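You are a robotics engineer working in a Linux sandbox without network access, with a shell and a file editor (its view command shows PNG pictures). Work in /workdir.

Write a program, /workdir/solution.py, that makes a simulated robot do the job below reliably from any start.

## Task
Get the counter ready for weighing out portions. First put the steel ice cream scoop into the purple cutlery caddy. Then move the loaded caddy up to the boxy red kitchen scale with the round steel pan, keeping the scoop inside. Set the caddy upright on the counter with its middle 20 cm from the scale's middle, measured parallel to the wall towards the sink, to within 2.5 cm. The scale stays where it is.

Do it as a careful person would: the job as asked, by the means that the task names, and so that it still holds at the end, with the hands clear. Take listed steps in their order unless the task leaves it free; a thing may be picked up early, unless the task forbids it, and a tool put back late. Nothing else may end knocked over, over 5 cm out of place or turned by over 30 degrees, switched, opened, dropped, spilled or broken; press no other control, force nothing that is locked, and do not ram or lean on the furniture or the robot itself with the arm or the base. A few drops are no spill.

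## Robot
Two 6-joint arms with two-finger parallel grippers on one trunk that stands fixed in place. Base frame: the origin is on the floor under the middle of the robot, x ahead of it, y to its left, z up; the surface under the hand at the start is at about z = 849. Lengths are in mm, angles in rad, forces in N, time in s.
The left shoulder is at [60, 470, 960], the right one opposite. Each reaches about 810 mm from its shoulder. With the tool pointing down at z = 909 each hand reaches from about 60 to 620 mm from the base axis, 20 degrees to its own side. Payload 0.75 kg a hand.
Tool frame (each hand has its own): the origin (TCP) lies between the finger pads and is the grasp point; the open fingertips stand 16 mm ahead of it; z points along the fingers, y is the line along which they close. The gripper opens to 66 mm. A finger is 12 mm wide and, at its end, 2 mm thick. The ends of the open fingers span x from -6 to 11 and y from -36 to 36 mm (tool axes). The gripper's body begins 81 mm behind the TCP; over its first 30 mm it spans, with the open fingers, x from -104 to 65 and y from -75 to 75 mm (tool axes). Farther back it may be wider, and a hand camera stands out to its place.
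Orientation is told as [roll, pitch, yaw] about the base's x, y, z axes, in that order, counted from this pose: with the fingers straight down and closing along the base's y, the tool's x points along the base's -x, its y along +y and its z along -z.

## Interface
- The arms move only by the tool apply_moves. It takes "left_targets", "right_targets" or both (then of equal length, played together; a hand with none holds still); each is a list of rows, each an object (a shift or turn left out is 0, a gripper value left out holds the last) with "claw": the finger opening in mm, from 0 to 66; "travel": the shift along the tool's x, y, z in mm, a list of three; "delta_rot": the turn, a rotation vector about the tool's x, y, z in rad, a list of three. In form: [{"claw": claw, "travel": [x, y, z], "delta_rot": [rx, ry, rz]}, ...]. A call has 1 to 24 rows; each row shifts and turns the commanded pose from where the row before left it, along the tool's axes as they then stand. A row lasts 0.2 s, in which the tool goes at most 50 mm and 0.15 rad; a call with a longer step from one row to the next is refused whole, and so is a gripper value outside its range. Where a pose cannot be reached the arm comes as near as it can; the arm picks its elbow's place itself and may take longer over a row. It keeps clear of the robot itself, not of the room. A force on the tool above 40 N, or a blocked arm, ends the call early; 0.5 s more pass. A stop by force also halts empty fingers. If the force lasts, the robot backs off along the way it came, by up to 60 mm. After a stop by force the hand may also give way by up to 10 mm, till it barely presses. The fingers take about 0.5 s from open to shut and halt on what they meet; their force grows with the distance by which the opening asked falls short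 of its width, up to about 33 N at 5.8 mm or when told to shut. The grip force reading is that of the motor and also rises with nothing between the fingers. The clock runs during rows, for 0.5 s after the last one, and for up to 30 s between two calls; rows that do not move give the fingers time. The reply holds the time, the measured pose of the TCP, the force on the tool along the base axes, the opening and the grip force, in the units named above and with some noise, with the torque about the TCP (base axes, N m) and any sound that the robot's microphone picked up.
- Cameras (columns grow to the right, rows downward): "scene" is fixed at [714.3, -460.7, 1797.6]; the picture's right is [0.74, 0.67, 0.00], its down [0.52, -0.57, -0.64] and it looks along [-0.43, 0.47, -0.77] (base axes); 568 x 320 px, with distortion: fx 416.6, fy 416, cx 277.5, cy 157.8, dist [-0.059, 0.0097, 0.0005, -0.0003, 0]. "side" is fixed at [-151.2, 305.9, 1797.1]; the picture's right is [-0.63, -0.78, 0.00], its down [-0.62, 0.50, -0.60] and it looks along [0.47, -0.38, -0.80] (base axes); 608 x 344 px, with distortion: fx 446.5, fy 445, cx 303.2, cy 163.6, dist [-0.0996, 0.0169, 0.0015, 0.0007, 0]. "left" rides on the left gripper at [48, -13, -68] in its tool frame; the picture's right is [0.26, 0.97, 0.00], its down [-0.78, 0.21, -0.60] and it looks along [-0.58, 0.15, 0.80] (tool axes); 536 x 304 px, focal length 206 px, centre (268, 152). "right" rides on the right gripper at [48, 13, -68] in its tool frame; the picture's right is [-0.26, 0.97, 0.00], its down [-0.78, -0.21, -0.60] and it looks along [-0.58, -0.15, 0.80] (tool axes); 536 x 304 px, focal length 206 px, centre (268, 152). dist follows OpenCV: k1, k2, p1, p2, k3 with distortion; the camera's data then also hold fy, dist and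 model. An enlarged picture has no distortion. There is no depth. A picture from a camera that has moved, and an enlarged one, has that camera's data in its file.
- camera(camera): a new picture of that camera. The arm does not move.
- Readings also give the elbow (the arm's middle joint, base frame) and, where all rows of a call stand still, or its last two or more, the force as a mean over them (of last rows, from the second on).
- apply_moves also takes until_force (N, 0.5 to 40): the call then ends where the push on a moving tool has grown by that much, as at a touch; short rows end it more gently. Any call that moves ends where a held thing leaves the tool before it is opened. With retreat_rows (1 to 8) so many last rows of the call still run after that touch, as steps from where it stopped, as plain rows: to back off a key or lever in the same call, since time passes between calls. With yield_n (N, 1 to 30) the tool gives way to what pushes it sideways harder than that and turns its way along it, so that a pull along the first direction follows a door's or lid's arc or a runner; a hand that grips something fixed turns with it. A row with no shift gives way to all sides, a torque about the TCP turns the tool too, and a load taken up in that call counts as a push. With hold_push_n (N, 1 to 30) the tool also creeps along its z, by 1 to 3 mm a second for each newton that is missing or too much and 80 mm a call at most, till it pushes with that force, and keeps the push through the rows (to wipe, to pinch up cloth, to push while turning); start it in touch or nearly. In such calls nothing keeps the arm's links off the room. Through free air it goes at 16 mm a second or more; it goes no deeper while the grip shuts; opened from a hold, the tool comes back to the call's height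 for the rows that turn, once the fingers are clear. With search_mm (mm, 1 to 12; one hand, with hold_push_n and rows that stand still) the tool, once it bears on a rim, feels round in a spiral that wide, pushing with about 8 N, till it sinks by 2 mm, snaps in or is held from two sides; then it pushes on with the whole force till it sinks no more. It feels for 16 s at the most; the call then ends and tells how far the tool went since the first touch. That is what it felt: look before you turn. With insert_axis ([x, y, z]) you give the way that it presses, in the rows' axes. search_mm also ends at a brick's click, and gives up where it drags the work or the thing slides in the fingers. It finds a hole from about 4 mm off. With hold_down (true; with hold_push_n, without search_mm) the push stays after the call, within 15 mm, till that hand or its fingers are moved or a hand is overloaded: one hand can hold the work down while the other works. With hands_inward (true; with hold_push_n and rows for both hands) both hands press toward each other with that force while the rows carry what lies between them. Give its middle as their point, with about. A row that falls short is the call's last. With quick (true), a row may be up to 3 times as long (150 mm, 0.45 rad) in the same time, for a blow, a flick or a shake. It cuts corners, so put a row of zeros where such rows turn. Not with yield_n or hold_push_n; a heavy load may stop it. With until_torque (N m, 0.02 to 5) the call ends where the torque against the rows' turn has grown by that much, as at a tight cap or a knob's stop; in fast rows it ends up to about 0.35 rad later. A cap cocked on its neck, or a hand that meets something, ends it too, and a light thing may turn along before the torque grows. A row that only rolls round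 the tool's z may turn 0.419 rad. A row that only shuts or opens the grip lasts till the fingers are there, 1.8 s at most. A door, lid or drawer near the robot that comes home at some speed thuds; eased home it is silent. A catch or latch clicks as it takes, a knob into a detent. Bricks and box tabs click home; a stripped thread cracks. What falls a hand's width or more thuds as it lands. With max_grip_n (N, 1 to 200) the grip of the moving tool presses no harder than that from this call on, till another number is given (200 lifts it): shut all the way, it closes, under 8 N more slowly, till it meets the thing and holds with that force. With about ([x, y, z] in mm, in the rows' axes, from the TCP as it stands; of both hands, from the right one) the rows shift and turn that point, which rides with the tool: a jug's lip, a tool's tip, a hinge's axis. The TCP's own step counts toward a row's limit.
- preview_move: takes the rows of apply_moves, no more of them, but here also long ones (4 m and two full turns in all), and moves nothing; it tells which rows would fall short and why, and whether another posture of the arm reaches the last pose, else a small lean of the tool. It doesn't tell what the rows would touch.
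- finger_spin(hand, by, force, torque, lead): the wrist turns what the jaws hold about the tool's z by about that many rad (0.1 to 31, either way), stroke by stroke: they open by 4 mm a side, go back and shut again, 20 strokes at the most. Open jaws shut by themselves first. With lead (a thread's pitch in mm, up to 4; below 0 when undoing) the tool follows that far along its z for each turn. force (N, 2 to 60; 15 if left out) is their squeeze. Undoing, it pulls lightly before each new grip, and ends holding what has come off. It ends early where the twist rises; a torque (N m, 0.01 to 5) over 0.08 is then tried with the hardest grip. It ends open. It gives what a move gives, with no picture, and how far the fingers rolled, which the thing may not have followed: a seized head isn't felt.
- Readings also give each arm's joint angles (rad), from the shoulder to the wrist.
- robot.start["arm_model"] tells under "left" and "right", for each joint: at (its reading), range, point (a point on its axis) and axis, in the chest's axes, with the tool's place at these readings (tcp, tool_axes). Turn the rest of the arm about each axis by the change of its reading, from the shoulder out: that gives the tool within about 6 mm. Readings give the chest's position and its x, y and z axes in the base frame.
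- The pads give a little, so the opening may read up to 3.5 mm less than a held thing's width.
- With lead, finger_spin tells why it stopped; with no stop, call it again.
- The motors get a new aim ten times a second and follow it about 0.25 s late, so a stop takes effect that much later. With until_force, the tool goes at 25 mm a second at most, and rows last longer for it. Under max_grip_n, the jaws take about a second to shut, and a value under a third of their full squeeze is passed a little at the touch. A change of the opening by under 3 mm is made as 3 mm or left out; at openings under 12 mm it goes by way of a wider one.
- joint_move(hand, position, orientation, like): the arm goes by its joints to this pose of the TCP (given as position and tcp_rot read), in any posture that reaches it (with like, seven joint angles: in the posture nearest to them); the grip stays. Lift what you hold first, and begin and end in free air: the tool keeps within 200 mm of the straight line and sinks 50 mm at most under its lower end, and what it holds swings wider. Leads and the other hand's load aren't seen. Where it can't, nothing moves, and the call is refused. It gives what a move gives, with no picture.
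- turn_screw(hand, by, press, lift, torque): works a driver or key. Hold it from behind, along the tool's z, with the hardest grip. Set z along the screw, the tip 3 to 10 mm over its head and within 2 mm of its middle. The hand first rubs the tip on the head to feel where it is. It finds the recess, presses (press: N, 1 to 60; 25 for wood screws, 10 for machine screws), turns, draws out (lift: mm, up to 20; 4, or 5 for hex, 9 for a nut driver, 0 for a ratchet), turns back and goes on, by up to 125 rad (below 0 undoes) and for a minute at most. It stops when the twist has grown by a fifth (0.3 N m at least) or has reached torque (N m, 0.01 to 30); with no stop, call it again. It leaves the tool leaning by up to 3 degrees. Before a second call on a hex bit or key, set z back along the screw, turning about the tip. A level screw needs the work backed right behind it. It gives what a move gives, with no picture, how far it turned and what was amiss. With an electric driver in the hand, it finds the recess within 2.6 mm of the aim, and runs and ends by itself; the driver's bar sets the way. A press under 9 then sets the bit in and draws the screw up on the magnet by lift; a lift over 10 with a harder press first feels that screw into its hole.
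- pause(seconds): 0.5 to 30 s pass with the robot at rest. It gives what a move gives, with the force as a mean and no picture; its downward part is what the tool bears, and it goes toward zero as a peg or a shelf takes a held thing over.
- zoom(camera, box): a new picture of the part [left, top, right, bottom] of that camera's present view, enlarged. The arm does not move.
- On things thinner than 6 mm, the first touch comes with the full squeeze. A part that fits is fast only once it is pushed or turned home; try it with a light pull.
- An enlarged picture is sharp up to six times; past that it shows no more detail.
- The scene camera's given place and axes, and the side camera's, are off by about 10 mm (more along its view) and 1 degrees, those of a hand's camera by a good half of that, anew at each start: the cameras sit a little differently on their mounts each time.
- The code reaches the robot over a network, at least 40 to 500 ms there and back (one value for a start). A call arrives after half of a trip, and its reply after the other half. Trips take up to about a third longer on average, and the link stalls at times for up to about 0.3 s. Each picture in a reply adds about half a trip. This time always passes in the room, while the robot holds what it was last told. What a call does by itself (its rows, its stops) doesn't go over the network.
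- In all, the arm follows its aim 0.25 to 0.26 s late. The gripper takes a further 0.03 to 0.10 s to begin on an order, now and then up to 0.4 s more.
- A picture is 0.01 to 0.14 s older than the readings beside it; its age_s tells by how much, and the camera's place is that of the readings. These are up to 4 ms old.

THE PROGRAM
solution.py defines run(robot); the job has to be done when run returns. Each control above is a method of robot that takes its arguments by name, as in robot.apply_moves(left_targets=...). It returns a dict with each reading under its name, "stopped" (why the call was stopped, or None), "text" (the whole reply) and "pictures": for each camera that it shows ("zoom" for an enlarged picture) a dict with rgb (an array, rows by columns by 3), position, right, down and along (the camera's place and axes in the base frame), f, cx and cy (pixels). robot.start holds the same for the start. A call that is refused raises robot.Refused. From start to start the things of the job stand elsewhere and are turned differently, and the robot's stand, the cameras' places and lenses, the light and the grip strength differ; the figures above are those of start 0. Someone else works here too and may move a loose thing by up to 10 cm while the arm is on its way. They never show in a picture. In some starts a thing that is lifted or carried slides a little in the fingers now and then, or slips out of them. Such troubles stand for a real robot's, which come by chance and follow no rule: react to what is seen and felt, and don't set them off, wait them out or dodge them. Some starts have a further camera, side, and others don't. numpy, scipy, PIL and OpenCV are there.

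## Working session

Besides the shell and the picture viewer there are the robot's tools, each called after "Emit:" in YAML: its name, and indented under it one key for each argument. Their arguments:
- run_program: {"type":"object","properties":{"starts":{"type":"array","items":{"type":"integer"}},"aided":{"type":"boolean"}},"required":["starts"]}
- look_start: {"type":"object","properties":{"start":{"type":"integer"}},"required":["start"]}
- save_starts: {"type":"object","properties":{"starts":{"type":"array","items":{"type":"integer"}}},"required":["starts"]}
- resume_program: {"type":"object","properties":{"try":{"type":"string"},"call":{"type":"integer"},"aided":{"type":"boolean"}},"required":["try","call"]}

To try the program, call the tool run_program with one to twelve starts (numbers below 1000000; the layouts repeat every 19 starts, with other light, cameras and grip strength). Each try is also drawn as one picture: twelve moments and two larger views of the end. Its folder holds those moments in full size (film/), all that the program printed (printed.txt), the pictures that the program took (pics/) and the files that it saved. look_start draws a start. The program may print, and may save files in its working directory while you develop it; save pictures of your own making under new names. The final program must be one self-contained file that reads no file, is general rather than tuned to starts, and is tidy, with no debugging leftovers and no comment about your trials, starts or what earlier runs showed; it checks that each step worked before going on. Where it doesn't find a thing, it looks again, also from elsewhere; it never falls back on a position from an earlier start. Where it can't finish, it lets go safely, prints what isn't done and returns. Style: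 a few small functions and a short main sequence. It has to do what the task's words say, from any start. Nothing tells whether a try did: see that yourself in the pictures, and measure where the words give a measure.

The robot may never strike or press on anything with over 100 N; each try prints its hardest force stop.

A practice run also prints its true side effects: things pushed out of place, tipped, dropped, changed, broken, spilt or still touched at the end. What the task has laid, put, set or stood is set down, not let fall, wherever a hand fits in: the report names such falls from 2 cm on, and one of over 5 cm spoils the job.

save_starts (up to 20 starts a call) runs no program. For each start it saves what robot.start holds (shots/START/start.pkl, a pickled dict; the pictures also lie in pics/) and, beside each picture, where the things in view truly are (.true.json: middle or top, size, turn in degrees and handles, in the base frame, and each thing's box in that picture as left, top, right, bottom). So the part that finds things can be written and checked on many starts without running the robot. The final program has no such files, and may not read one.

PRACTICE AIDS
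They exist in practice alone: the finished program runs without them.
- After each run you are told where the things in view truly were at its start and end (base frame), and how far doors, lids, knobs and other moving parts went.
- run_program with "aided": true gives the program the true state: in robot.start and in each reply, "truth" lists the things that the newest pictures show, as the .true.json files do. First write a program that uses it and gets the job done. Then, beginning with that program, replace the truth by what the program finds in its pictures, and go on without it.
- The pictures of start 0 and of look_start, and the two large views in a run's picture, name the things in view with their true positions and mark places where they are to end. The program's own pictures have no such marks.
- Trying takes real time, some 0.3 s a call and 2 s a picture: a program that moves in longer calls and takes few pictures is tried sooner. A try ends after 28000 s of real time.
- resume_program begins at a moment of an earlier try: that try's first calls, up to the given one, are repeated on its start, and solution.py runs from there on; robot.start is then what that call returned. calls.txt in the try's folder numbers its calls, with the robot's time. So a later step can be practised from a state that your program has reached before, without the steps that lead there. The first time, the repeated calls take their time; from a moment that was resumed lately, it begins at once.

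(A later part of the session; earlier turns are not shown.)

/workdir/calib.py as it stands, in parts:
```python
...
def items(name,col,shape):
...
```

Emit:
run_program:
  starts: [200,201,202,203,204,205,206,207,208,209,210,211]

```text
start 200: the program ran to its end; ended at 318 s after 178 calls; force stops 0; side effects: none; picture: runs/030_start200/film.png
truly, at the start (base frame, mm): ice cream scoop middle [539.0, 79.0, 862.0], turned -179.0 degrees; purple cutlery caddy middle [348.0, -92.0, 915.0], turned 0.0 degrees; tiled counter top [540.0, -600.0, 850.0], turned 0.0 degrees; drainer cover middle [539.0, 478.0, 1071.0], turned to -0.0 degrees (shut 0.0, open 112.0); blue dish cloth middle [589.0, 468.0, 1112.0], its own corners [[459.0, 328.0, 1038.0], [745.0, 328.0, 1127.0], [745.0, 605.0, 1125.0], [460.0, 604.0, 1042.0]], 86% lying open; scale pan middle [536.0, -508.0, 1047.0], slid to -0.0 (shut -2.0, open 16.0); covered dish drainer middle [638.0, 478.0, 990.0], turned 0.0 degrees
truly, at the end (base frame, mm): ice cream scoop middle [535.0, -284.0, 928.0], turned 0.0 degrees; purple cutlery caddy middle [542.0, -303.0, 915.0], turned -1.0 degrees; tiled counter top [540.0, -600.0, 850.0], turned 0.0 degrees; drainer cover middle [539.0, 478.0, 1071.0], turned to -0.0 degrees (shut 0.0, open 112.0); scale pan middle [536.0, -508.0, 1047.0], slid to -0.0 (shut -2.0, open 16.0); blue dish cloth middle [589.0, 468.0, 1112.0], its own corners [[459.0, 328.0, 1038.0], [745.0, 328.0, 1127.0], [745.0, 605.0, 1125.0], [460.0, 604.0, 1042.0]], 86% lying open; dial scale middle [536.0, -512.0, 934.0], turned 0.0 degrees
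truly, parts that move: drainer cover turns from 0 (shut) to 112 (open) degrees: -0 at the start, -0 to -0 on the way, -0 at the end; scale pan slides from -2 (shut) to 16 (open) mm: -0 at the start, -0 to -0 on the way, -0 at the end; scale needle turns from 0 (shut) to 350 (open) degrees: 0 at the start, 0 to 0 on the way, 0 at the end
Done: the scoop is in the caddy, and the caddy stands by the scale.

start 201: the program ran to its end; ended at 371 s after 262 calls; force stops 0; side effects: none; picture: runs/030_start201/film.png
truly, at the start (base frame, mm): ice cream scoop middle [497.0, 236.0, 862.0], turned -39.0 degrees; purple cutlery caddy middle [419.0, -120.0, 915.0], turned 0.0 degrees; tiled counter top [590.0, -550.0, 850.0], turned 0.0 degrees
truly, at the end (base frame, mm): ice cream scoop middle [644.0, -139.0, 926.0], turned -38.0 degrees; purple cutlery caddy middle [642.0, -149.0, 915.0], turned -18.0 degrees; tiled counter top [590.0, -550.0, 850.0], turned 0.0 degrees; drainer cover middle [589.0, 528.0, 1071.0], turned to -0.0 degrees (shut 0.0, open 112.0); scale pan middle [639.0, -350.0, 1047.0], slid to -0.0 (shut -2.0, open 16.0); blue dish cloth middle [639.0, 518.0, 1112.0], its own corners [[509.0, 378.0, 1038.0], [795.0, 378.0, 1127.0], [795.0, 655.0, 1125.0], [510.0, 654.0, 1042.0]], 86% lying open
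truly, parts that move: scale pan slides from -2 (shut) to 16 (open) mm: -0 at the start, -0 to -0 on the way, -0 at the end; drainer cover turns from 0 (shut) to 112 (open) degrees: -0 at the start, -0 to -0 on the way, -0 at the end
Trying again: stopped in row 3 (left hand): the held thing left the tool; the commanded pose is now the measured one
Trying again: stopped in row 6 (left hand): the held thing left the tool; the commanded pose is now the measured one
Trying again: stopped in row 6 (left hand): the held thing left the tool; the commanded pose is now the measured one
Done: the scoop is in the caddy, and the caddy stands by the scale.

start 202: the program ran to its end; ended at 212 s after 125 calls; force stops 0; side effects: none; picture: runs/030_start202/film.png
truly, at the start (base frame, mm): ice cream scoop middle [552.0, 139.0, 862.0], turned -43.0 degrees; purple cutlery caddy middle [432.0, -76.0, 915.0], turned 0.0 degrees; tiled counter top [640.0, -550.0, 850.0], turned 0.0 degrees; drainer cover middle [639.0, 528.0, 1071.0], turned to -0.0 degrees (shut 0.0, open 112.0); blue dish cloth middle [689.0, 518.0, 1112.0], its own corners [[559.0, 378.0, 1038.0], [845.0, 378.0, 1127.0], [845.0, 655.0, 1125.0], [560.0, 654.0, 1042.0]], 86% lying open
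truly, at the end (base frame, mm): ice cream scoop middle [538.0, -307.0, 926.0], turned -17.0 degrees; purple cutlery caddy middle [539.0, -316.0, 915.0], turned -1.0 degrees; tiled counter top [640.0, -550.0, 850.0], turned 0.0 degrees; scale pan middle [533.0, -511.0, 1047.0], slid to -0.0 (shut -2.0, open 16.0); dial scale middle [533.0, -515.0, 934.0], turned 0.0 degrees; drainer cover middle [639.0, 528.0, 1071.0], turned to -0.0 degrees (shut 0.0, open 112.0)
truly, parts that move: drainer cover turns from 0 (shut) to 112 (open) degrees: -0 at the start, -0 to -0 on the way, -0 at the end; scale pan slides from -2 (shut) to 16 (open) mm: -0 at the start, -0 to -0 on the way, -0 at the end; scale needle turns from 0 (shut) to 350 (open) degrees: 0 at the start, 0 to 0 on the way, 0 at the end
Done: the scoop is in the caddy, and the caddy stands by the scale.

start 203: the program ran to its end; ended at 337 s after 191 calls; force stops 0; side effects: none; picture: runs/030_start203/film.png
truly, at the start (base frame, mm): ice cream scoop middle [519.0, 23.0, 862.0], turned 130.0 degrees; purple cutlery caddy middle [416.0, -155.0, 915.0], turned 0.0 degrees; drainer cover middle [589.0, 528.0, 1071.0], turned to -0.0 degrees (shut 0.0, open 112.0); blue dish cloth middle [639.0, 518.0, 1112.0], its own corners [[509.0, 378.0, 1038.0], [795.0, 378.0, 1127.0], [795.0, 655.0, 1125.0], [510.0, 654.0, 1042.0]], 86% lying open; scale pan middle [558.0, -399.0, 1047.0], slid to -0.0 (shut -2.0, open 16.0); dial scale middle [558.0, -403.0, 934.0], turned 0.0 degrees
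truly, at the end (base frame, mm): ice cream scoop middle [556.0, -198.0, 926.0], turned -58.0 degrees; purple cutlery caddy middle [562.0, -196.0, 915.0], turned -45.0 degrees; tiled counter top [590.0, -550.0, 850.0], turned 0.0 degrees; scale pan middle [558.0, -399.0, 1047.0], slid to -0.0 (shut -2.0, open 16.0); drainer cover middle [589.0, 528.0, 1071.0], turned to -0.0 degrees (shut 0.0, open 112.0); dial scale middle [558.0, -403.0, 934.0], turned 0.0 degrees; blue dish cloth middle [639.0, 518.0, 1112.0], its own corners [[509.0, 378.0, 1038.0], [795.0, 378.0, 1127.0], [795.0, 655.0, 1125.0], [510.0, 654.0, 1042.0]], 86% lying open
truly, parts that move: drainer cover turns from 0 (shut) to 112 (open) degrees: -0 at the start, -0 to -0 on the way, -0 at the end; scale pan slides from -2 (shut) to 16 (open) mm: -0 at the start, -0 to -0 on the way, -0 at the end
Trying again: the fingers didn't close on the scoop's handle
Done: the scoop is in the caddy, and the caddy stands by the scale.

start 204: the program ran to its end; ended at 184 s after 128 calls; force stops 0; side effects: none; picture: runs/030_start204/film.png
truly, at the start (base frame, mm): ice cream scoop middle [516.0, 155.0, 862.0], turned -30.0 degrees; purple cutlery caddy middle [487.0, -181.0, 915.0], turned 0.0 degrees; tiled counter top [590.0, -550.0, 850.0], turned 0.0 degrees; drainer cover middle [589.0, 528.0, 1071.0], turned to -0.0 degrees (shut 0.0, open 112.0); blue dish cloth middle [639.0, 518.0, 1112.0], its own corners [[509.0, 378.0, 1038.0], [795.0, 378.0, 1127.0], [795.0, 655.0, 1125.0], [510.0, 654.0, 1042.0]], 86% lying open; scale pan middle [592.0, -329.0, 1047.0], slid to -0.0 (shut -2.0, open 16.0); dial scale middle [592.0, -333.0, 934.0], turned 0.0 degrees
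truly, at the end (base frame, mm): ice cream scoop middle [598.0, -122.0, 924.0], turned -34.0 degrees; purple cutlery caddy middle [598.0, -124.0, 915.0], turned -5.0 degrees; tiled counter top [590.0, -550.0, 850.0], turned 0.0 degrees; scale pan middle [592.0, -329.0, 1047.0], slid to -0.0 (shut -2.0, open 16.0); drainer cover middle [589.0, 528.0, 1071.0], turned to -0.0 degrees (shut 0.0, open 112.0); blue dish cloth middle [639.0, 518.0, 1112.0], its own corners [[509.0, 378.0, 1038.0], [795.0, 378.0, 1127.0], [795.0, 655.0, 1125.0], [510.0, 654.0, 1042.0]], 86% lying open; dial scale middle [592.0, -333.0, 934.0], turned 0.0 degrees
truly, parts that move: drainer cover turns from 0 (shut) to 112 (open) degrees: -0 at the start, -0 to -0 on the way, -0 at the end; scale pan slides from -2 (shut) to 16 (open) mm: -0 at the start, -0 to -0 on the way, -0 at the end
Trying again: the right arm fell short of its goal
Trying again: the right arm fell short of its goal
Trying again: the right arm fell short of its goal
Done: the scoop is in the caddy, and the caddy stands by the scale.

start 205: the program ran to its end; ended at 254 s after 163 calls; force stops 0; side effects: none; picture: runs/030_start205/film.png
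truly, at the start (base frame, mm): ice cream scoop middle [596.0, 120.0, 862.0], turned 125.0 degrees; purple cutlery caddy middle [464.0, -151.0, 915.0], turned 0.0 degrees; tiled counter top [590.0, -550.0, 850.0], turned 0.0 degrees; drainer cover middle [589.0, 528.0, 1071.0], turned to -0.0 degrees (shut 0.0, open 112.0); blue dish cloth middle [639.0, 518.0, 1112.0], its own corners [[509.0, 378.0, 1038.0], [795.0, 378.0, 1127.0], [795.0, 655.0, 1125.0], [510.0, 654.0, 1042.0]], 86% lying open; scale pan middle [455.0, -543.0, 1047.0], slid to -0.0 (shut -2.0, open 16.0); dial scale middle [455.0, -547.0, 934.0], turned 0.0 degrees
truly, at the end (base frame, mm): ice cream scoop middle [464.0, -338.0, 924.0], turned -153.0 degrees; purple cutlery caddy middle [462.0, -342.0, 915.0], turned 0.0 degrees; tiled counter top [590.0, -550.0, 850.0], turned 0.0 degrees; scale pan middle [455.0, -543.0, 1047.0], slid to -0.0 (shut -2.0, open 16.0); dial scale middle [455.0, -547.0, 934.0], turned 0.0 degrees; drainer cover middle [589.0, 528.0, 1071.0], turned to -0.0 degrees (shut 0.0, open 112.0); blue dish cloth middle [639.0, 518.0, 1112.0], its own corners [[509.0, 378.0, 1038.0], [795.0, 378.0, 1127.0], [795.0, 655.0, 1125.0], [510.0, 654.0, 1042.0]], 86% lying open
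truly, parts that move: drainer cover turns from 0 (shut) to 112 (open) degrees: -0 at the start, -0 to -0 on the way, -0 at the end; scale pan slides from -2 (shut) to 16 (open) mm: -0 at the start, -0 to -0 on the way, -0 at the end; scale needle turns from 0 (shut) to 350 (open) degrees: 0 at the start, 0 to 0 on the way, 0 at the end
Done: the scoop is in the caddy, and the caddy stands by the scale.

start 206: the program ran to its end; ended at 336 s after 184 calls; force stops 0; side effects: none; picture: runs/030_start206/film.png
truly, at the start (base frame, mm): ice cream scoop middle [474.0, 124.0, 862.0], turned -164.0 degrees; purple cutlery caddy middle [457.0, -33.0, 915.0], turned 0.0 degrees; drainer cover middle [639.0, 528.0, 1071.0], turned to -0.0 degrees (shut 0.0, open 112.0); blue dish cloth middle [689.0, 518.0, 1112.0], its own corners [[559.0, 378.0, 1038.0], [845.0, 378.0, 1127.0], [845.0, 655.0, 1125.0], [560.0, 654.0, 1042.0]], 86% lying open
truly, at the end (base frame, mm): ice cream scoop middle [688.0, -340.0, 924.0], turned -46.0 degrees; purple cutlery caddy middle [687.0, -344.0, 915.0], turned -21.0 degrees; tiled counter top [640.0, -550.0, 850.0], turned 0.0 degrees; drainer cover middle [639.0, 528.0, 1071.0], turned to -0.0 degrees (shut 0.0, open 112.0)
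truly, parts that move: drainer cover turns from 0 (shut) to 112 (open) degrees: -0 at the start, -0 to -0 on the way, -0 at the end; scale pan slides from -2 (shut) to 16 (open) mm: -0 at the start, -0 to -0 on the way, -0 at the end
Trying again: the scoop no longer lies where it was seen
Done: the scoop is in the caddy, and the caddy stands by the scale.

start 207: the program ran to its end; ended at 184 s after 135 calls; force stops 0; side effects: none; picture: runs/030_start207/film.png
truly, at the start (base frame, mm): ice cream scoop middle [421.0, 21.0, 862.0], turned -86.0 degrees; purple cutlery caddy middle [501.0, -160.0, 915.0], turned 0.0 degrees; tiled counter top [590.0, -550.0, 850.0], turned 0.0 degrees; scale pan middle [424.0, -387.0, 1047.0], slid to -0.0 (shut -2.0, open 16.0); drainer cover middle [589.0, 528.0, 1071.0], turned to -0.0 degrees (shut 0.0, open 112.0); dial scale middle [424.0, -391.0, 934.0], turned 0.0 degrees; blue dish cloth middle [639.0, 518.0, 1112.0], its own corners [[509.0, 378.0, 1038.0], [795.0, 378.0, 1127.0], [795.0, 655.0, 1125.0], [510.0, 654.0, 1042.0]], 86% lying open
truly, at the end (base frame, mm): ice cream scoop middle [419.0, -182.0, 924.0], turned -33.0 degrees; purple cutlery caddy middle [419.0, -185.0, 915.0], turned -4.0 degrees; tiled counter top [590.0, -550.0, 850.0], turned 0.0 degrees; scale pan middle [424.0, -387.0, 1047.0], slid to -0.0 (shut -2.0, open 16.0); dial scale middle [424.0, -391.0, 934.0], turned 0.0 degrees; drainer cover middle [589.0, 528.0, 1071.0], turned to -0.0 degrees (shut 0.0, open 112.0); blue dish cloth middle [639.0, 518.0, 1112.0], its own corners [[509.0, 378.0, 1038.0], [795.0, 378.0, 1127.0], [795.0, 655.0, 1125.0], [510.0, 654.0, 1042.0]], 86% lying open
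truly, parts that move: scale pan slides from -2 (shut) to 16 (open) mm: -0 at the start, -0 to -0 on the way, -0 at the end; drainer cover turns from 0 (shut) to 112 (open) degrees: -0 at the start, -0 to -0 on the way, -0 at the end
Done: the scoop is in the caddy, and the caddy stands by the scale.

start 208: the program ran to its end; ended at 365 s after 225 calls; force stops 0; side effects: none; picture: runs/030_start208/film.png
truly, at the start (base frame, mm): ice cream scoop middle [451.0, 206.0, 862.0], turned 113.0 degrees; purple cutlery caddy middle [453.0, -26.0, 915.0], turned 0.0 degrees; tiled counter top [590.0, -500.0, 850.0], turned 0.0 degrees; scale pan middle [537.0, -309.0, 1047.0], slid to -0.0 (shut -2.0, open 16.0); dial scale middle [537.0, -313.0, 934.0], turned 0.0 degrees
truly, at the end (base frame, mm): ice cream scoop middle [535.0, -105.0, 923.0], turned -150.0 degrees; purple cutlery caddy middle [534.0, -108.0, 915.0], turned 2.0 degrees; tiled counter top [590.0, -500.0, 850.0], turned 0.0 degrees; scale pan middle [537.0, -309.0, 1047.0], slid to -0.0 (shut -2.0, open 16.0); scale needle middle [537.0, -394.0, 950.0], turned to 0.0 degrees (shut 0.0, open 350.0); dial scale middle [537.0, -313.0, 934.0], turned 0.0 degrees; drainer cover middle [589.0, 578.0, 1071.0], turned to -0.0 degrees (shut 0.0, open 112.0); blue dish cloth middle [639.0, 568.0, 1112.0], its own corners [[509.0, 428.0, 1038.0], [795.0, 428.0, 1127.0], [795.0, 705.0, 1125.0], [510.0, 704.0, 1042.0]], 86% lying open
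truly, parts that move: scale pan slides from -2 (shut) to 16 (open) mm: -0 at the start, -0 to -0 on the way, -0 at the end; drainer cover turns from 0 (shut) to 112 (open) degrees: -0 at the start, -0 to -0 on the way, -0 at the end; scale needle turns from 0 (shut) to 350 (open) degrees: 0 at the start, 0 to 0 on the way, 0 at the end
Trying again: the fingers didn't close on the scoop's handle
Trying again: stopped in row 6 (left hand): the held thing left the tool; the commanded pose is now the measured one
Trying again: stopped in row 6 (left hand): the held thing left the tool; the commanded pose is now the measured one
Done: the scoop is in the caddy, and the caddy stands by the scale.

start 209: the program ran to its end; ended at 254 s after 141 calls; force stops 0; side effects: none; picture: runs/030_start209/film.png
truly, at the start (base frame, mm): ice cream scoop middle [374.0, 267.0, 862.0], turned 11.0 degrees; purple cutlery caddy middle [336.0, 29.0, 915.0], turned 0.0 degrees; tiled counter top [540.0, -500.0, 850.0], turned 0.0 degrees; scale pan middle [420.0, -384.0, 1047.0], slid to -0.0 (shut -2.0, open 16.0); dial scale middle [420.0, -388.0, 934.0], turned 0.0 degrees
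truly, at the end (base frame, mm): ice cream scoop middle [426.0, -170.0, 923.0], turned -151.0 degrees; purple cutlery caddy middle [424.0, -171.0, 915.0], turned 0.0 degrees; tiled counter top [540.0, -500.0, 850.0], turned 0.0 degrees; scale pan middle [420.0, -384.0, 1047.0], slid to -0.0 (shut -2.0, open 16.0); dial scale middle [420.0, -388.0, 934.0], turned 0.0 degrees; drainer cover middle [539.0, 578.0, 1071.0], turned to -0.0 degrees (shut 0.0, open 112.0); blue dish cloth middle [589.0, 568.0, 1112.0], its own corners [[459.0, 428.0, 1038.0], [745.0, 428.0, 1127.0], [745.0, 705.0, 1125.0], [460.0, 704.0, 1042.0]], 86% lying open
truly, parts that move: scale pan slides from -2 (shut) to 16 (open) mm: -0 at the start, -0 to -0 on the way, -0 at the end; drainer cover turns from 0 (shut) to 112 (open) degrees: -0 at the start, -0 to -0 on the way, -0 at the end; scale needle turns from 0 (shut) to 350 (open) degrees: 0 at the start, 0 to 0 on the way, 0 at the end
Done: the scoop is in the caddy, and the caddy stands by the scale.

start 210: the program ran to its end; ended at 349 s after 196 calls; force stops 0; side effects: none; picture: runs/030_start210/film.png
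truly, at the start (base frame, mm): ice cream scoop middle [494.0, 235.0, 862.0], turned -148.0 degrees; purple cutlery caddy middle [525.0, -41.0, 915.0], turned 0.0 degrees; scale pan middle [467.0, -425.0, 1047.0], slid to -0.0 (shut -2.0, open 16.0); dial scale middle [467.0, -429.0, 934.0], turned 0.0 degrees
truly, at the end (base frame, mm): ice cream scoop middle [470.0, -221.0, 925.0], turned -63.0 degrees; purple cutlery caddy middle [467.0, -226.0, 915.0], turned -40.0 degrees; scale pan middle [467.0, -425.0, 1047.0], slid to -0.0 (shut -2.0, open 16.0); dial scale middle [467.0, -429.0, 934.0], turned 0.0 degrees; drainer cover middle [539.0, 578.0, 1071.0], turned to -0.0 degrees (shut 0.0, open 112.0); blue dish cloth middle [589.0, 568.0, 1112.0], its own corners [[459.0, 428.0, 1038.0], [745.0, 428.0, 1127.0], [745.0, 705.0, 1125.0], [460.0, 704.0, 1042.0]], 86% lying open
truly, parts that move: scale pan slides from -2 (shut) to 16 (open) mm: -0 at the start, -0 to -0 on the way, -0 at the end; drainer cover turns from 0 (shut) to 112 (open) degrees: -0 at the start, -0 to -0 on the way, -0 at the end; scale needle turns from 0 (shut) to 350 (open) degrees: 0 at the start, 0 to 0 on the way, 0 at the end
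Trying again: the scoop no longer lies where it was seen
Done: the scoop is in the caddy, and the caddy stands by the scale.

start 211: the program ran to its end; ended at 449 s after 256 calls; force stops 0; side effects: none; picture: runs/030_start211/film.png
truly, at the start (base frame, mm): ice cream scoop middle [566.0, 213.0, 862.0], turned -79.0 degrees; purple cutlery caddy middle [555.0, -14.0, 915.0], turned 0.0 degrees
truly, at the end (base frame, mm): ice cream scoop middle [577.0, -385.0, 925.0], turned -73.0 degrees; purple cutlery caddy middle [575.0, -388.0, 915.0], turned -46.0 degrees; tiled counter top [590.0, -550.0, 850.0], turned 0.0 degrees; drainer cover middle [589.0, 528.0, 1071.0], turned to -0.0 degrees (shut 0.0, open 112.0); scale pan middle [572.0, -577.0, 1047.0], slid to -0.0 (shut -2.0, open 16.0); blue dish cloth middle [639.0, 518.0, 1112.0], its own corners [[509.0, 378.0, 1038.0], [795.0, 378.0, 1127.0], [795.0, 655.0, 1125.0], [510.0, 654.0, 1042.0]], 86% lying open
truly, parts that move: scale pan slides from -2 (shut) to 16 (open) mm: -0 at the start, -0 to -0 on the way, -0 at the end; drainer cover turns from 0 (shut) to 112 (open) degrees: -0 at the start, -0 to -0 on the way, -0 at the end; hot water pot lid turns from 0 (shut) to 80 (open) degrees: -0 at the start, -0 to -0 on the way, -0 at the end; hot water pump plate slides from 0 (shut) to 22 (open) mm: -0 at the start, -0 to -0 on the way, -0 at the end; scale needle turns from 0 (shut) to 350 (open) degrees: 0 at the start, 0 to 0 on the way, 0 at the end
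Trying again: the fingers didn't close on the scoop's handle
Trying again: stopped in row 7 (left hand): the held thing left the tool; the commanded pose is now the measured one
Trying again: stopped in row 3 (left hand): the held thing left the tool; the commanded pose is now the measured one
Done: the scoop is in the caddy, and the caddy stands by the scale.
```

```bash
cd /workdir && cmp final.py solution.py && echo same; python3 - <<'E'
import numpy as np
R={200:((542,-303),(536,-508),(535,-284,928)),201:((642,-149),(639,-350),(644,-139,926)),202:((539,-316),(533,-511),(538,-307,926)),203:((562,-196),(558,-399),(556,-198,926)),204:((598,-124),(592,-329),(598,-122,924)),205:((462,-342),(455,-543),(464,-338,924)),206:((687,-344),(680,-536),(688,-340,924)),207:((419,-185),(424,-387),(419,-182,924)),208:((534,-108),(537,-309),(535,-105,923)),209:((424,-171),(420,-384),(426,-170,923)),210:((467,-226),(467,-425),(470,-221,925)),211:((575,-388),(572,-577),(577,-385,925))}
for s,(c,p,k) in R.items(): print(s,'caddy off goal %.1f mm'%np.hypot(c[0]-p[0],c[1]-p[1]-200),' scoop off caddy middle %.0f mm, z %d'%(np.hypot(k[0]-c[0],k[1]-c[1]),k[2]))
E
ls runs/030_start204; cat runs/030_start204/calls.txt | awk '{printf "%s:%s:%s ",$1,$2,substr($4,1,3)}'; echo; ls runs/030_start204/pics | grep png | tr '\n' ' '
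```

```text
same
200 caddy off goal 7.8 mm  scoop off caddy middle 20 mm, z 928
201 caddy off goal 3.2 mm  scoop off caddy middle 10 mm, z 926
202 caddy off goal 7.8 mm  scoop off caddy middle 9 mm, z 926
203 caddy off goal 5.0 mm  scoop off caddy middle 6 mm, z 926
204 caddy off goal 7.8 mm  scoop off caddy middle 2 mm, z 924
205 caddy off goal 7.1 mm  scoop off caddy middle 4 mm, z 924
206 caddy off goal 10.6 mm  scoop off caddy middle 4 mm, z 924
207 caddy off goal 5.4 mm  scoop off caddy middle 3 mm, z 924
208 caddy off goal 3.2 mm  scoop off caddy middle 3 mm, z 923
209 caddy off goal 13.6 mm  scoop off caddy middle 2 mm, z 923
210 caddy off goal 1.0 mm  scoop off caddy middle 6 mm, z 925
211 caddy off goal 11.4 mm  scoop off caddy middle 4 mm, z 925
calls.txt
film
film.png
pics
printed.txt
solution.py
1:0.8:joi 2:3.6:app 3:4.5:joi 4:7.0:app 5:7.2:cam 6:7.7:cam 7:8.2:cam 8:8.8:cam 9:10.2:joi 10:12.6:app 11:12.8:cam 12:14.2:joi 13:16.6:app 14:17.5:joi 15:20.3:app 16:20.5:cam 17:21.9:joi 18:24.1:app 19:24.3:cam 20:25.5:joi 21:28.4:app 22:28.6:cam 23:30.0:joi 24:33.5:app 25:33.6:cam 26:36.6:joi 27:39.1:app 28:40.2:app 29:40.4:cam 30:42.2:app 31:43.3:app 32:44.8:app 33:46.1:app 34:47.4:app 35:49.3:app 36:51.2:app 37:52.6:app 38:54.5:app 39:55.9:app 40:56.8:joi 41:62.8:app 42:66.2:app 43:67.2:app 44:68.3:app 45:68.5:cam 46:70.3:app 47:71.4:app 48:72.5:app 49:73.6:app 50:74.7:app 51:74.9:cam 52:76.3:app 53:78.0:app 54:79.5:app 55:81.2:app 56:83.0:app 57:85.0:app 58:86.5:app 59:87.7:app 60:89.0:app 61:90.3:app 62:91.4:app 63:93.3:app 64:94.8:app 65:96.4:app 66:97.4:joi 67:103.2:app 68:104.1:app 69:105.0:joi 70:107.9:app 71:108.1:cam 72:109.4:joi 73:111.4:app 74:111.5:cam 75:112.7:joi 76:115.0:app 77:115.2:cam 78:116.5:joi 79:118.3:app 80:118.4:cam 81:120.1:joi 82:123.2:app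 83:124.3:app 84:124.5:cam 85:126.1:app 86:127.4:app 87:128.7:app 88:129.8:app 89:131.1:app 90:132.6:app 91:133.8:app 92:134.9:app 93:136.4:app 94:137.5:app 95:139.0:app 96:140.5:app 97:141.8:app 98:142.9:app 99:144.8:app 100:146.9:app 101:148.4:app 102:149.9:app 103:151.4:app 104:152.9:app 105:154.6:app 106:156.2:app 107:157.2:joi 108:158.3:app 109:159.5:joi 110:160.8:app 111:162.5:app 112:163.5:joi 113:164.7:app 114:166.4:app 115:167.3:joi 116:168.6:app 117:168.7:cam 118:170.1:joi 119:172.9:app 120:173.1:cam 121:174.3:joi 122:176.9:app 123:177.1:cam 124:178.3:joi 125:180.1:app 126:180.3:cam 127:181.6:joi 128:183.6:app 
000_left.png 000_right.png 000_scene.png 000_side.png 006_left.png 007_right.png 008_scene.png 009_side.png 012_left.png 019_right.png 022_right.png 026_left.png 030_left.png 035_left.png 056_left.png 063_left.png 088_right.png 092_right.png 095_right.png 099_right.png 104_right.png 142_right.png 146_right.png 149_right.png 152_right.png 
```

View /workdir/runs/030_start204/film.png

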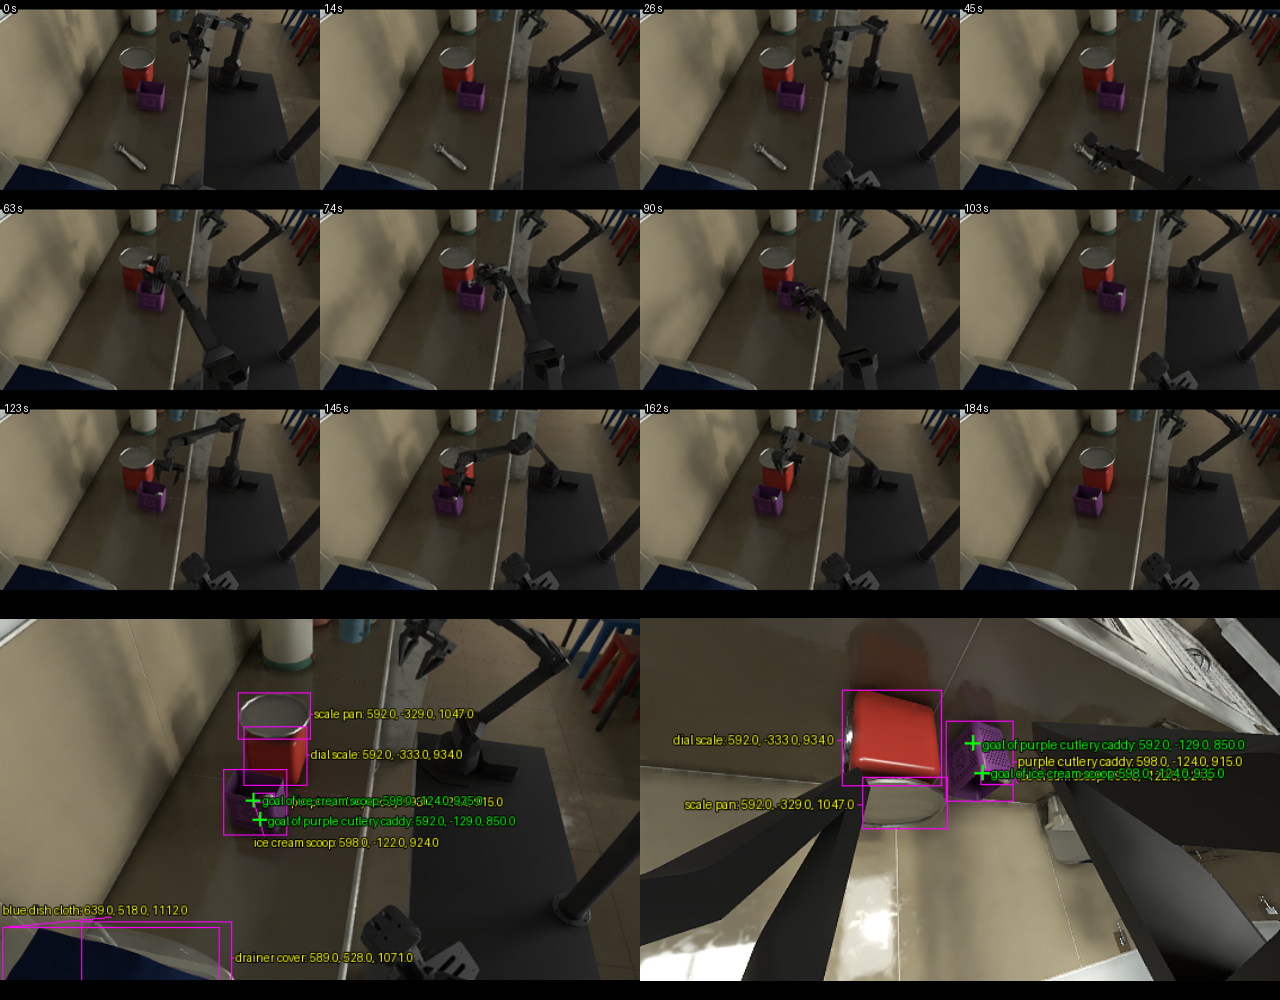

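View /workdir/runs/030_start206/film.png

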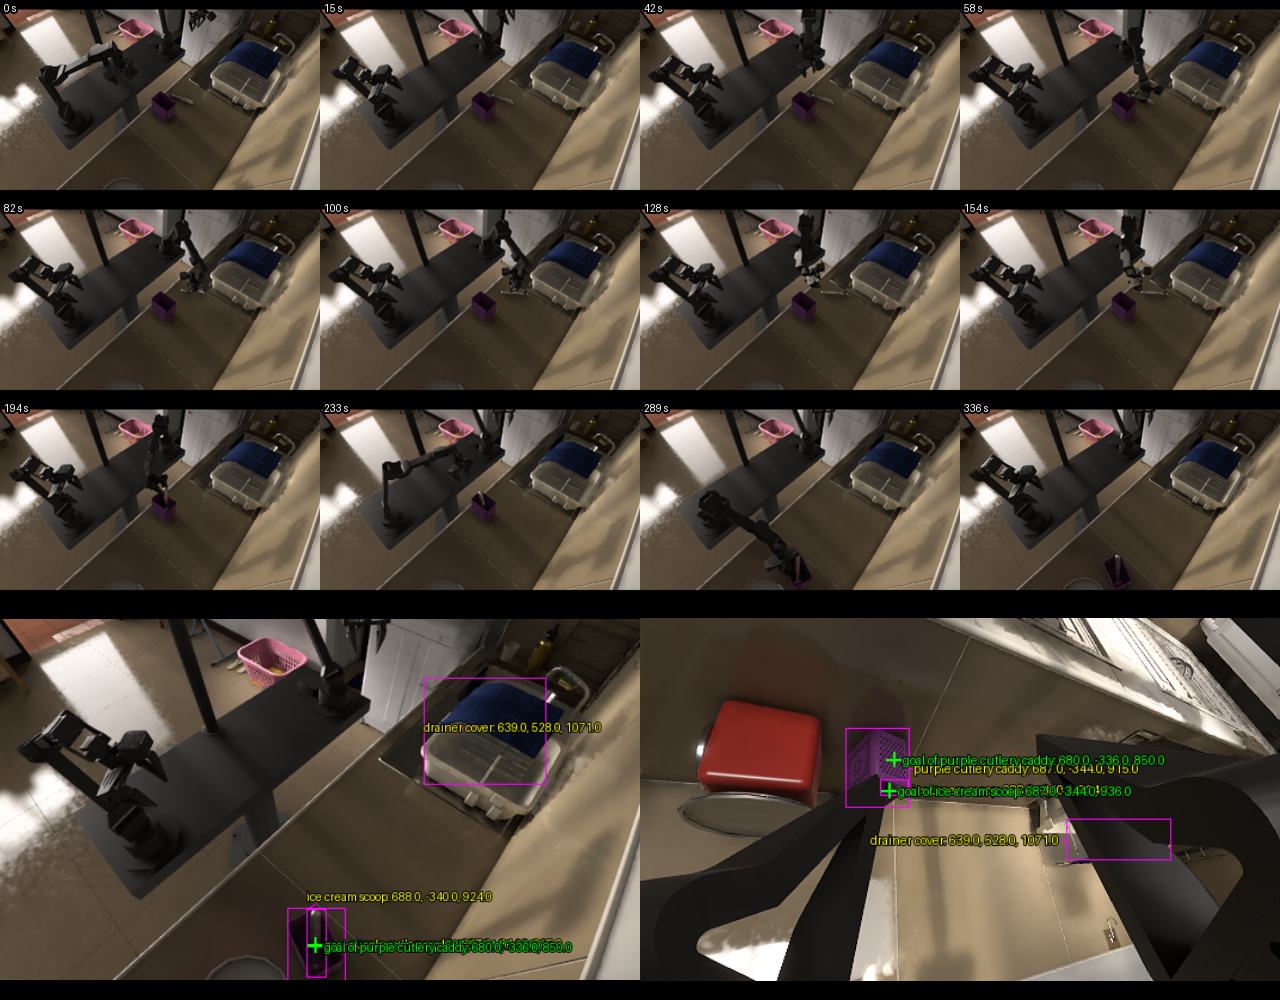

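```bash
cd /workdir && cat > solution.py <<'E'
def run(robot):
    print(robot.start['text'][:1500])
E
```

```text
(no output)
```

Emit:
resume_program:
  try: "030_start204"
  call: 108

```text
start 204: the program ran to its end; ended at 158 s after 0 calls; force stops 0; side effects: none; picture: runs/031_start204/film.png
truly, at the start (base frame, mm): ice cream scoop middle [516.0, 155.0, 862.0], turned -30.0 degrees; purple cutlery caddy middle [487.0, -181.0, 915.0], turned 0.0 degrees; tiled counter top [590.0, -550.0, 850.0], turned 0.0 degrees; drainer cover middle [589.0, 528.0, 1071.0], turned to -0.0 degrees (shut 0.0, open 112.0); blue dish cloth middle [639.0, 518.0, 1112.0], its own corners [[509.0, 378.0, 1038.0], [795.0, 378.0, 1127.0], [795.0, 655.0, 1125.0], [510.0, 654.0, 1042.0]], 86% lying open; scale pan middle [592.0, -329.0, 1047.0], slid to -0.0 (shut -2.0, open 16.0); dial scale middle [592.0, -333.0, 934.0], turned 0.0 degrees
truly, at the end (base frame, mm): ice cream scoop middle [598.0, -122.0, 924.0], turned -34.0 degrees; purple cutlery caddy middle [598.0, -124.0, 915.0], turned -5.0 degrees; tiled counter top [590.0, -550.0, 850.0], turned 0.0 degrees; scale pan middle [592.0, -329.0, 1047.0], slid to -0.0 (shut -2.0, open 16.0); dial scale middle [592.0, -333.0, 934.0], turned 0.0 degrees; drainer cover middle [589.0, 528.0, 1071.0], turned to -0.0 degrees (shut 0.0, open 112.0); blue dish cloth middle [639.0, 518.0, 1112.0], its own corners [[509.0, 378.0, 1038.0], [795.0, 378.0, 1127.0], [795.0, 655.0, 1125.0], [510.0, 654.0, 1042.0]], 86% lying open
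truly, parts that move: drainer cover turns from 0 (shut) to 112 (open) degrees: -0 at the start, -0 to -0 on the way, -0 at the end; scale pan slides from -2 (shut) to 16 (open) mm: -0 at the start, -0 to -0 on the way, -0 at the end
t: 158.3
left_position: [250.9, 385.3, 1202.0]
left_tcp_rot: [-0.021, -0.593, -0.707]
left_contact_force: [1.4, -0.2, 0.5]
left_moment: [0.04, -0.03, -0.04]
left_width: 66.0
left_finger_force: 0.1
left_joint angles: [0.08, -0.724, 0.0, 1.796, 0.351, 1.581, -0.541]
left_elbow: [-94.1, 483.0, 1224.0]
right_position: [505.6, -152.3, 1082.1]
right_tcp_rot: [0.119, -0.304, 1.306]
right_contact_force: [-6.9, -4.9, -2.6]
right_moment: [0.29, -0.24, -0.01]
right_width: 66.0
right_finger_force: 0.1
right_joint angles: [0.511, 0.81, 0.0, 0.248, 0.319, 1.937, -0.675]
right_elbow: [285.0, -344.1, 1123.9]
right hand out of reach, approached as far as the arm can: row 1 (row 1: the arm is stretched; short by 3.0 mm and 0.052 rad)
right joints allow a turn about the tool's z of: [3.665, -2.269]
chest position: [0.0, 0.1, 960.1]
chest axes: [[1.0, 0.0, 0.0], [0.0, 1.0, 0.0], [0.0, 0.0, 1.0]]
```

```bash
cd /workdir && cp final.py solution.py && cmp final.py solution.py && echo restored
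```

```text
restored
```

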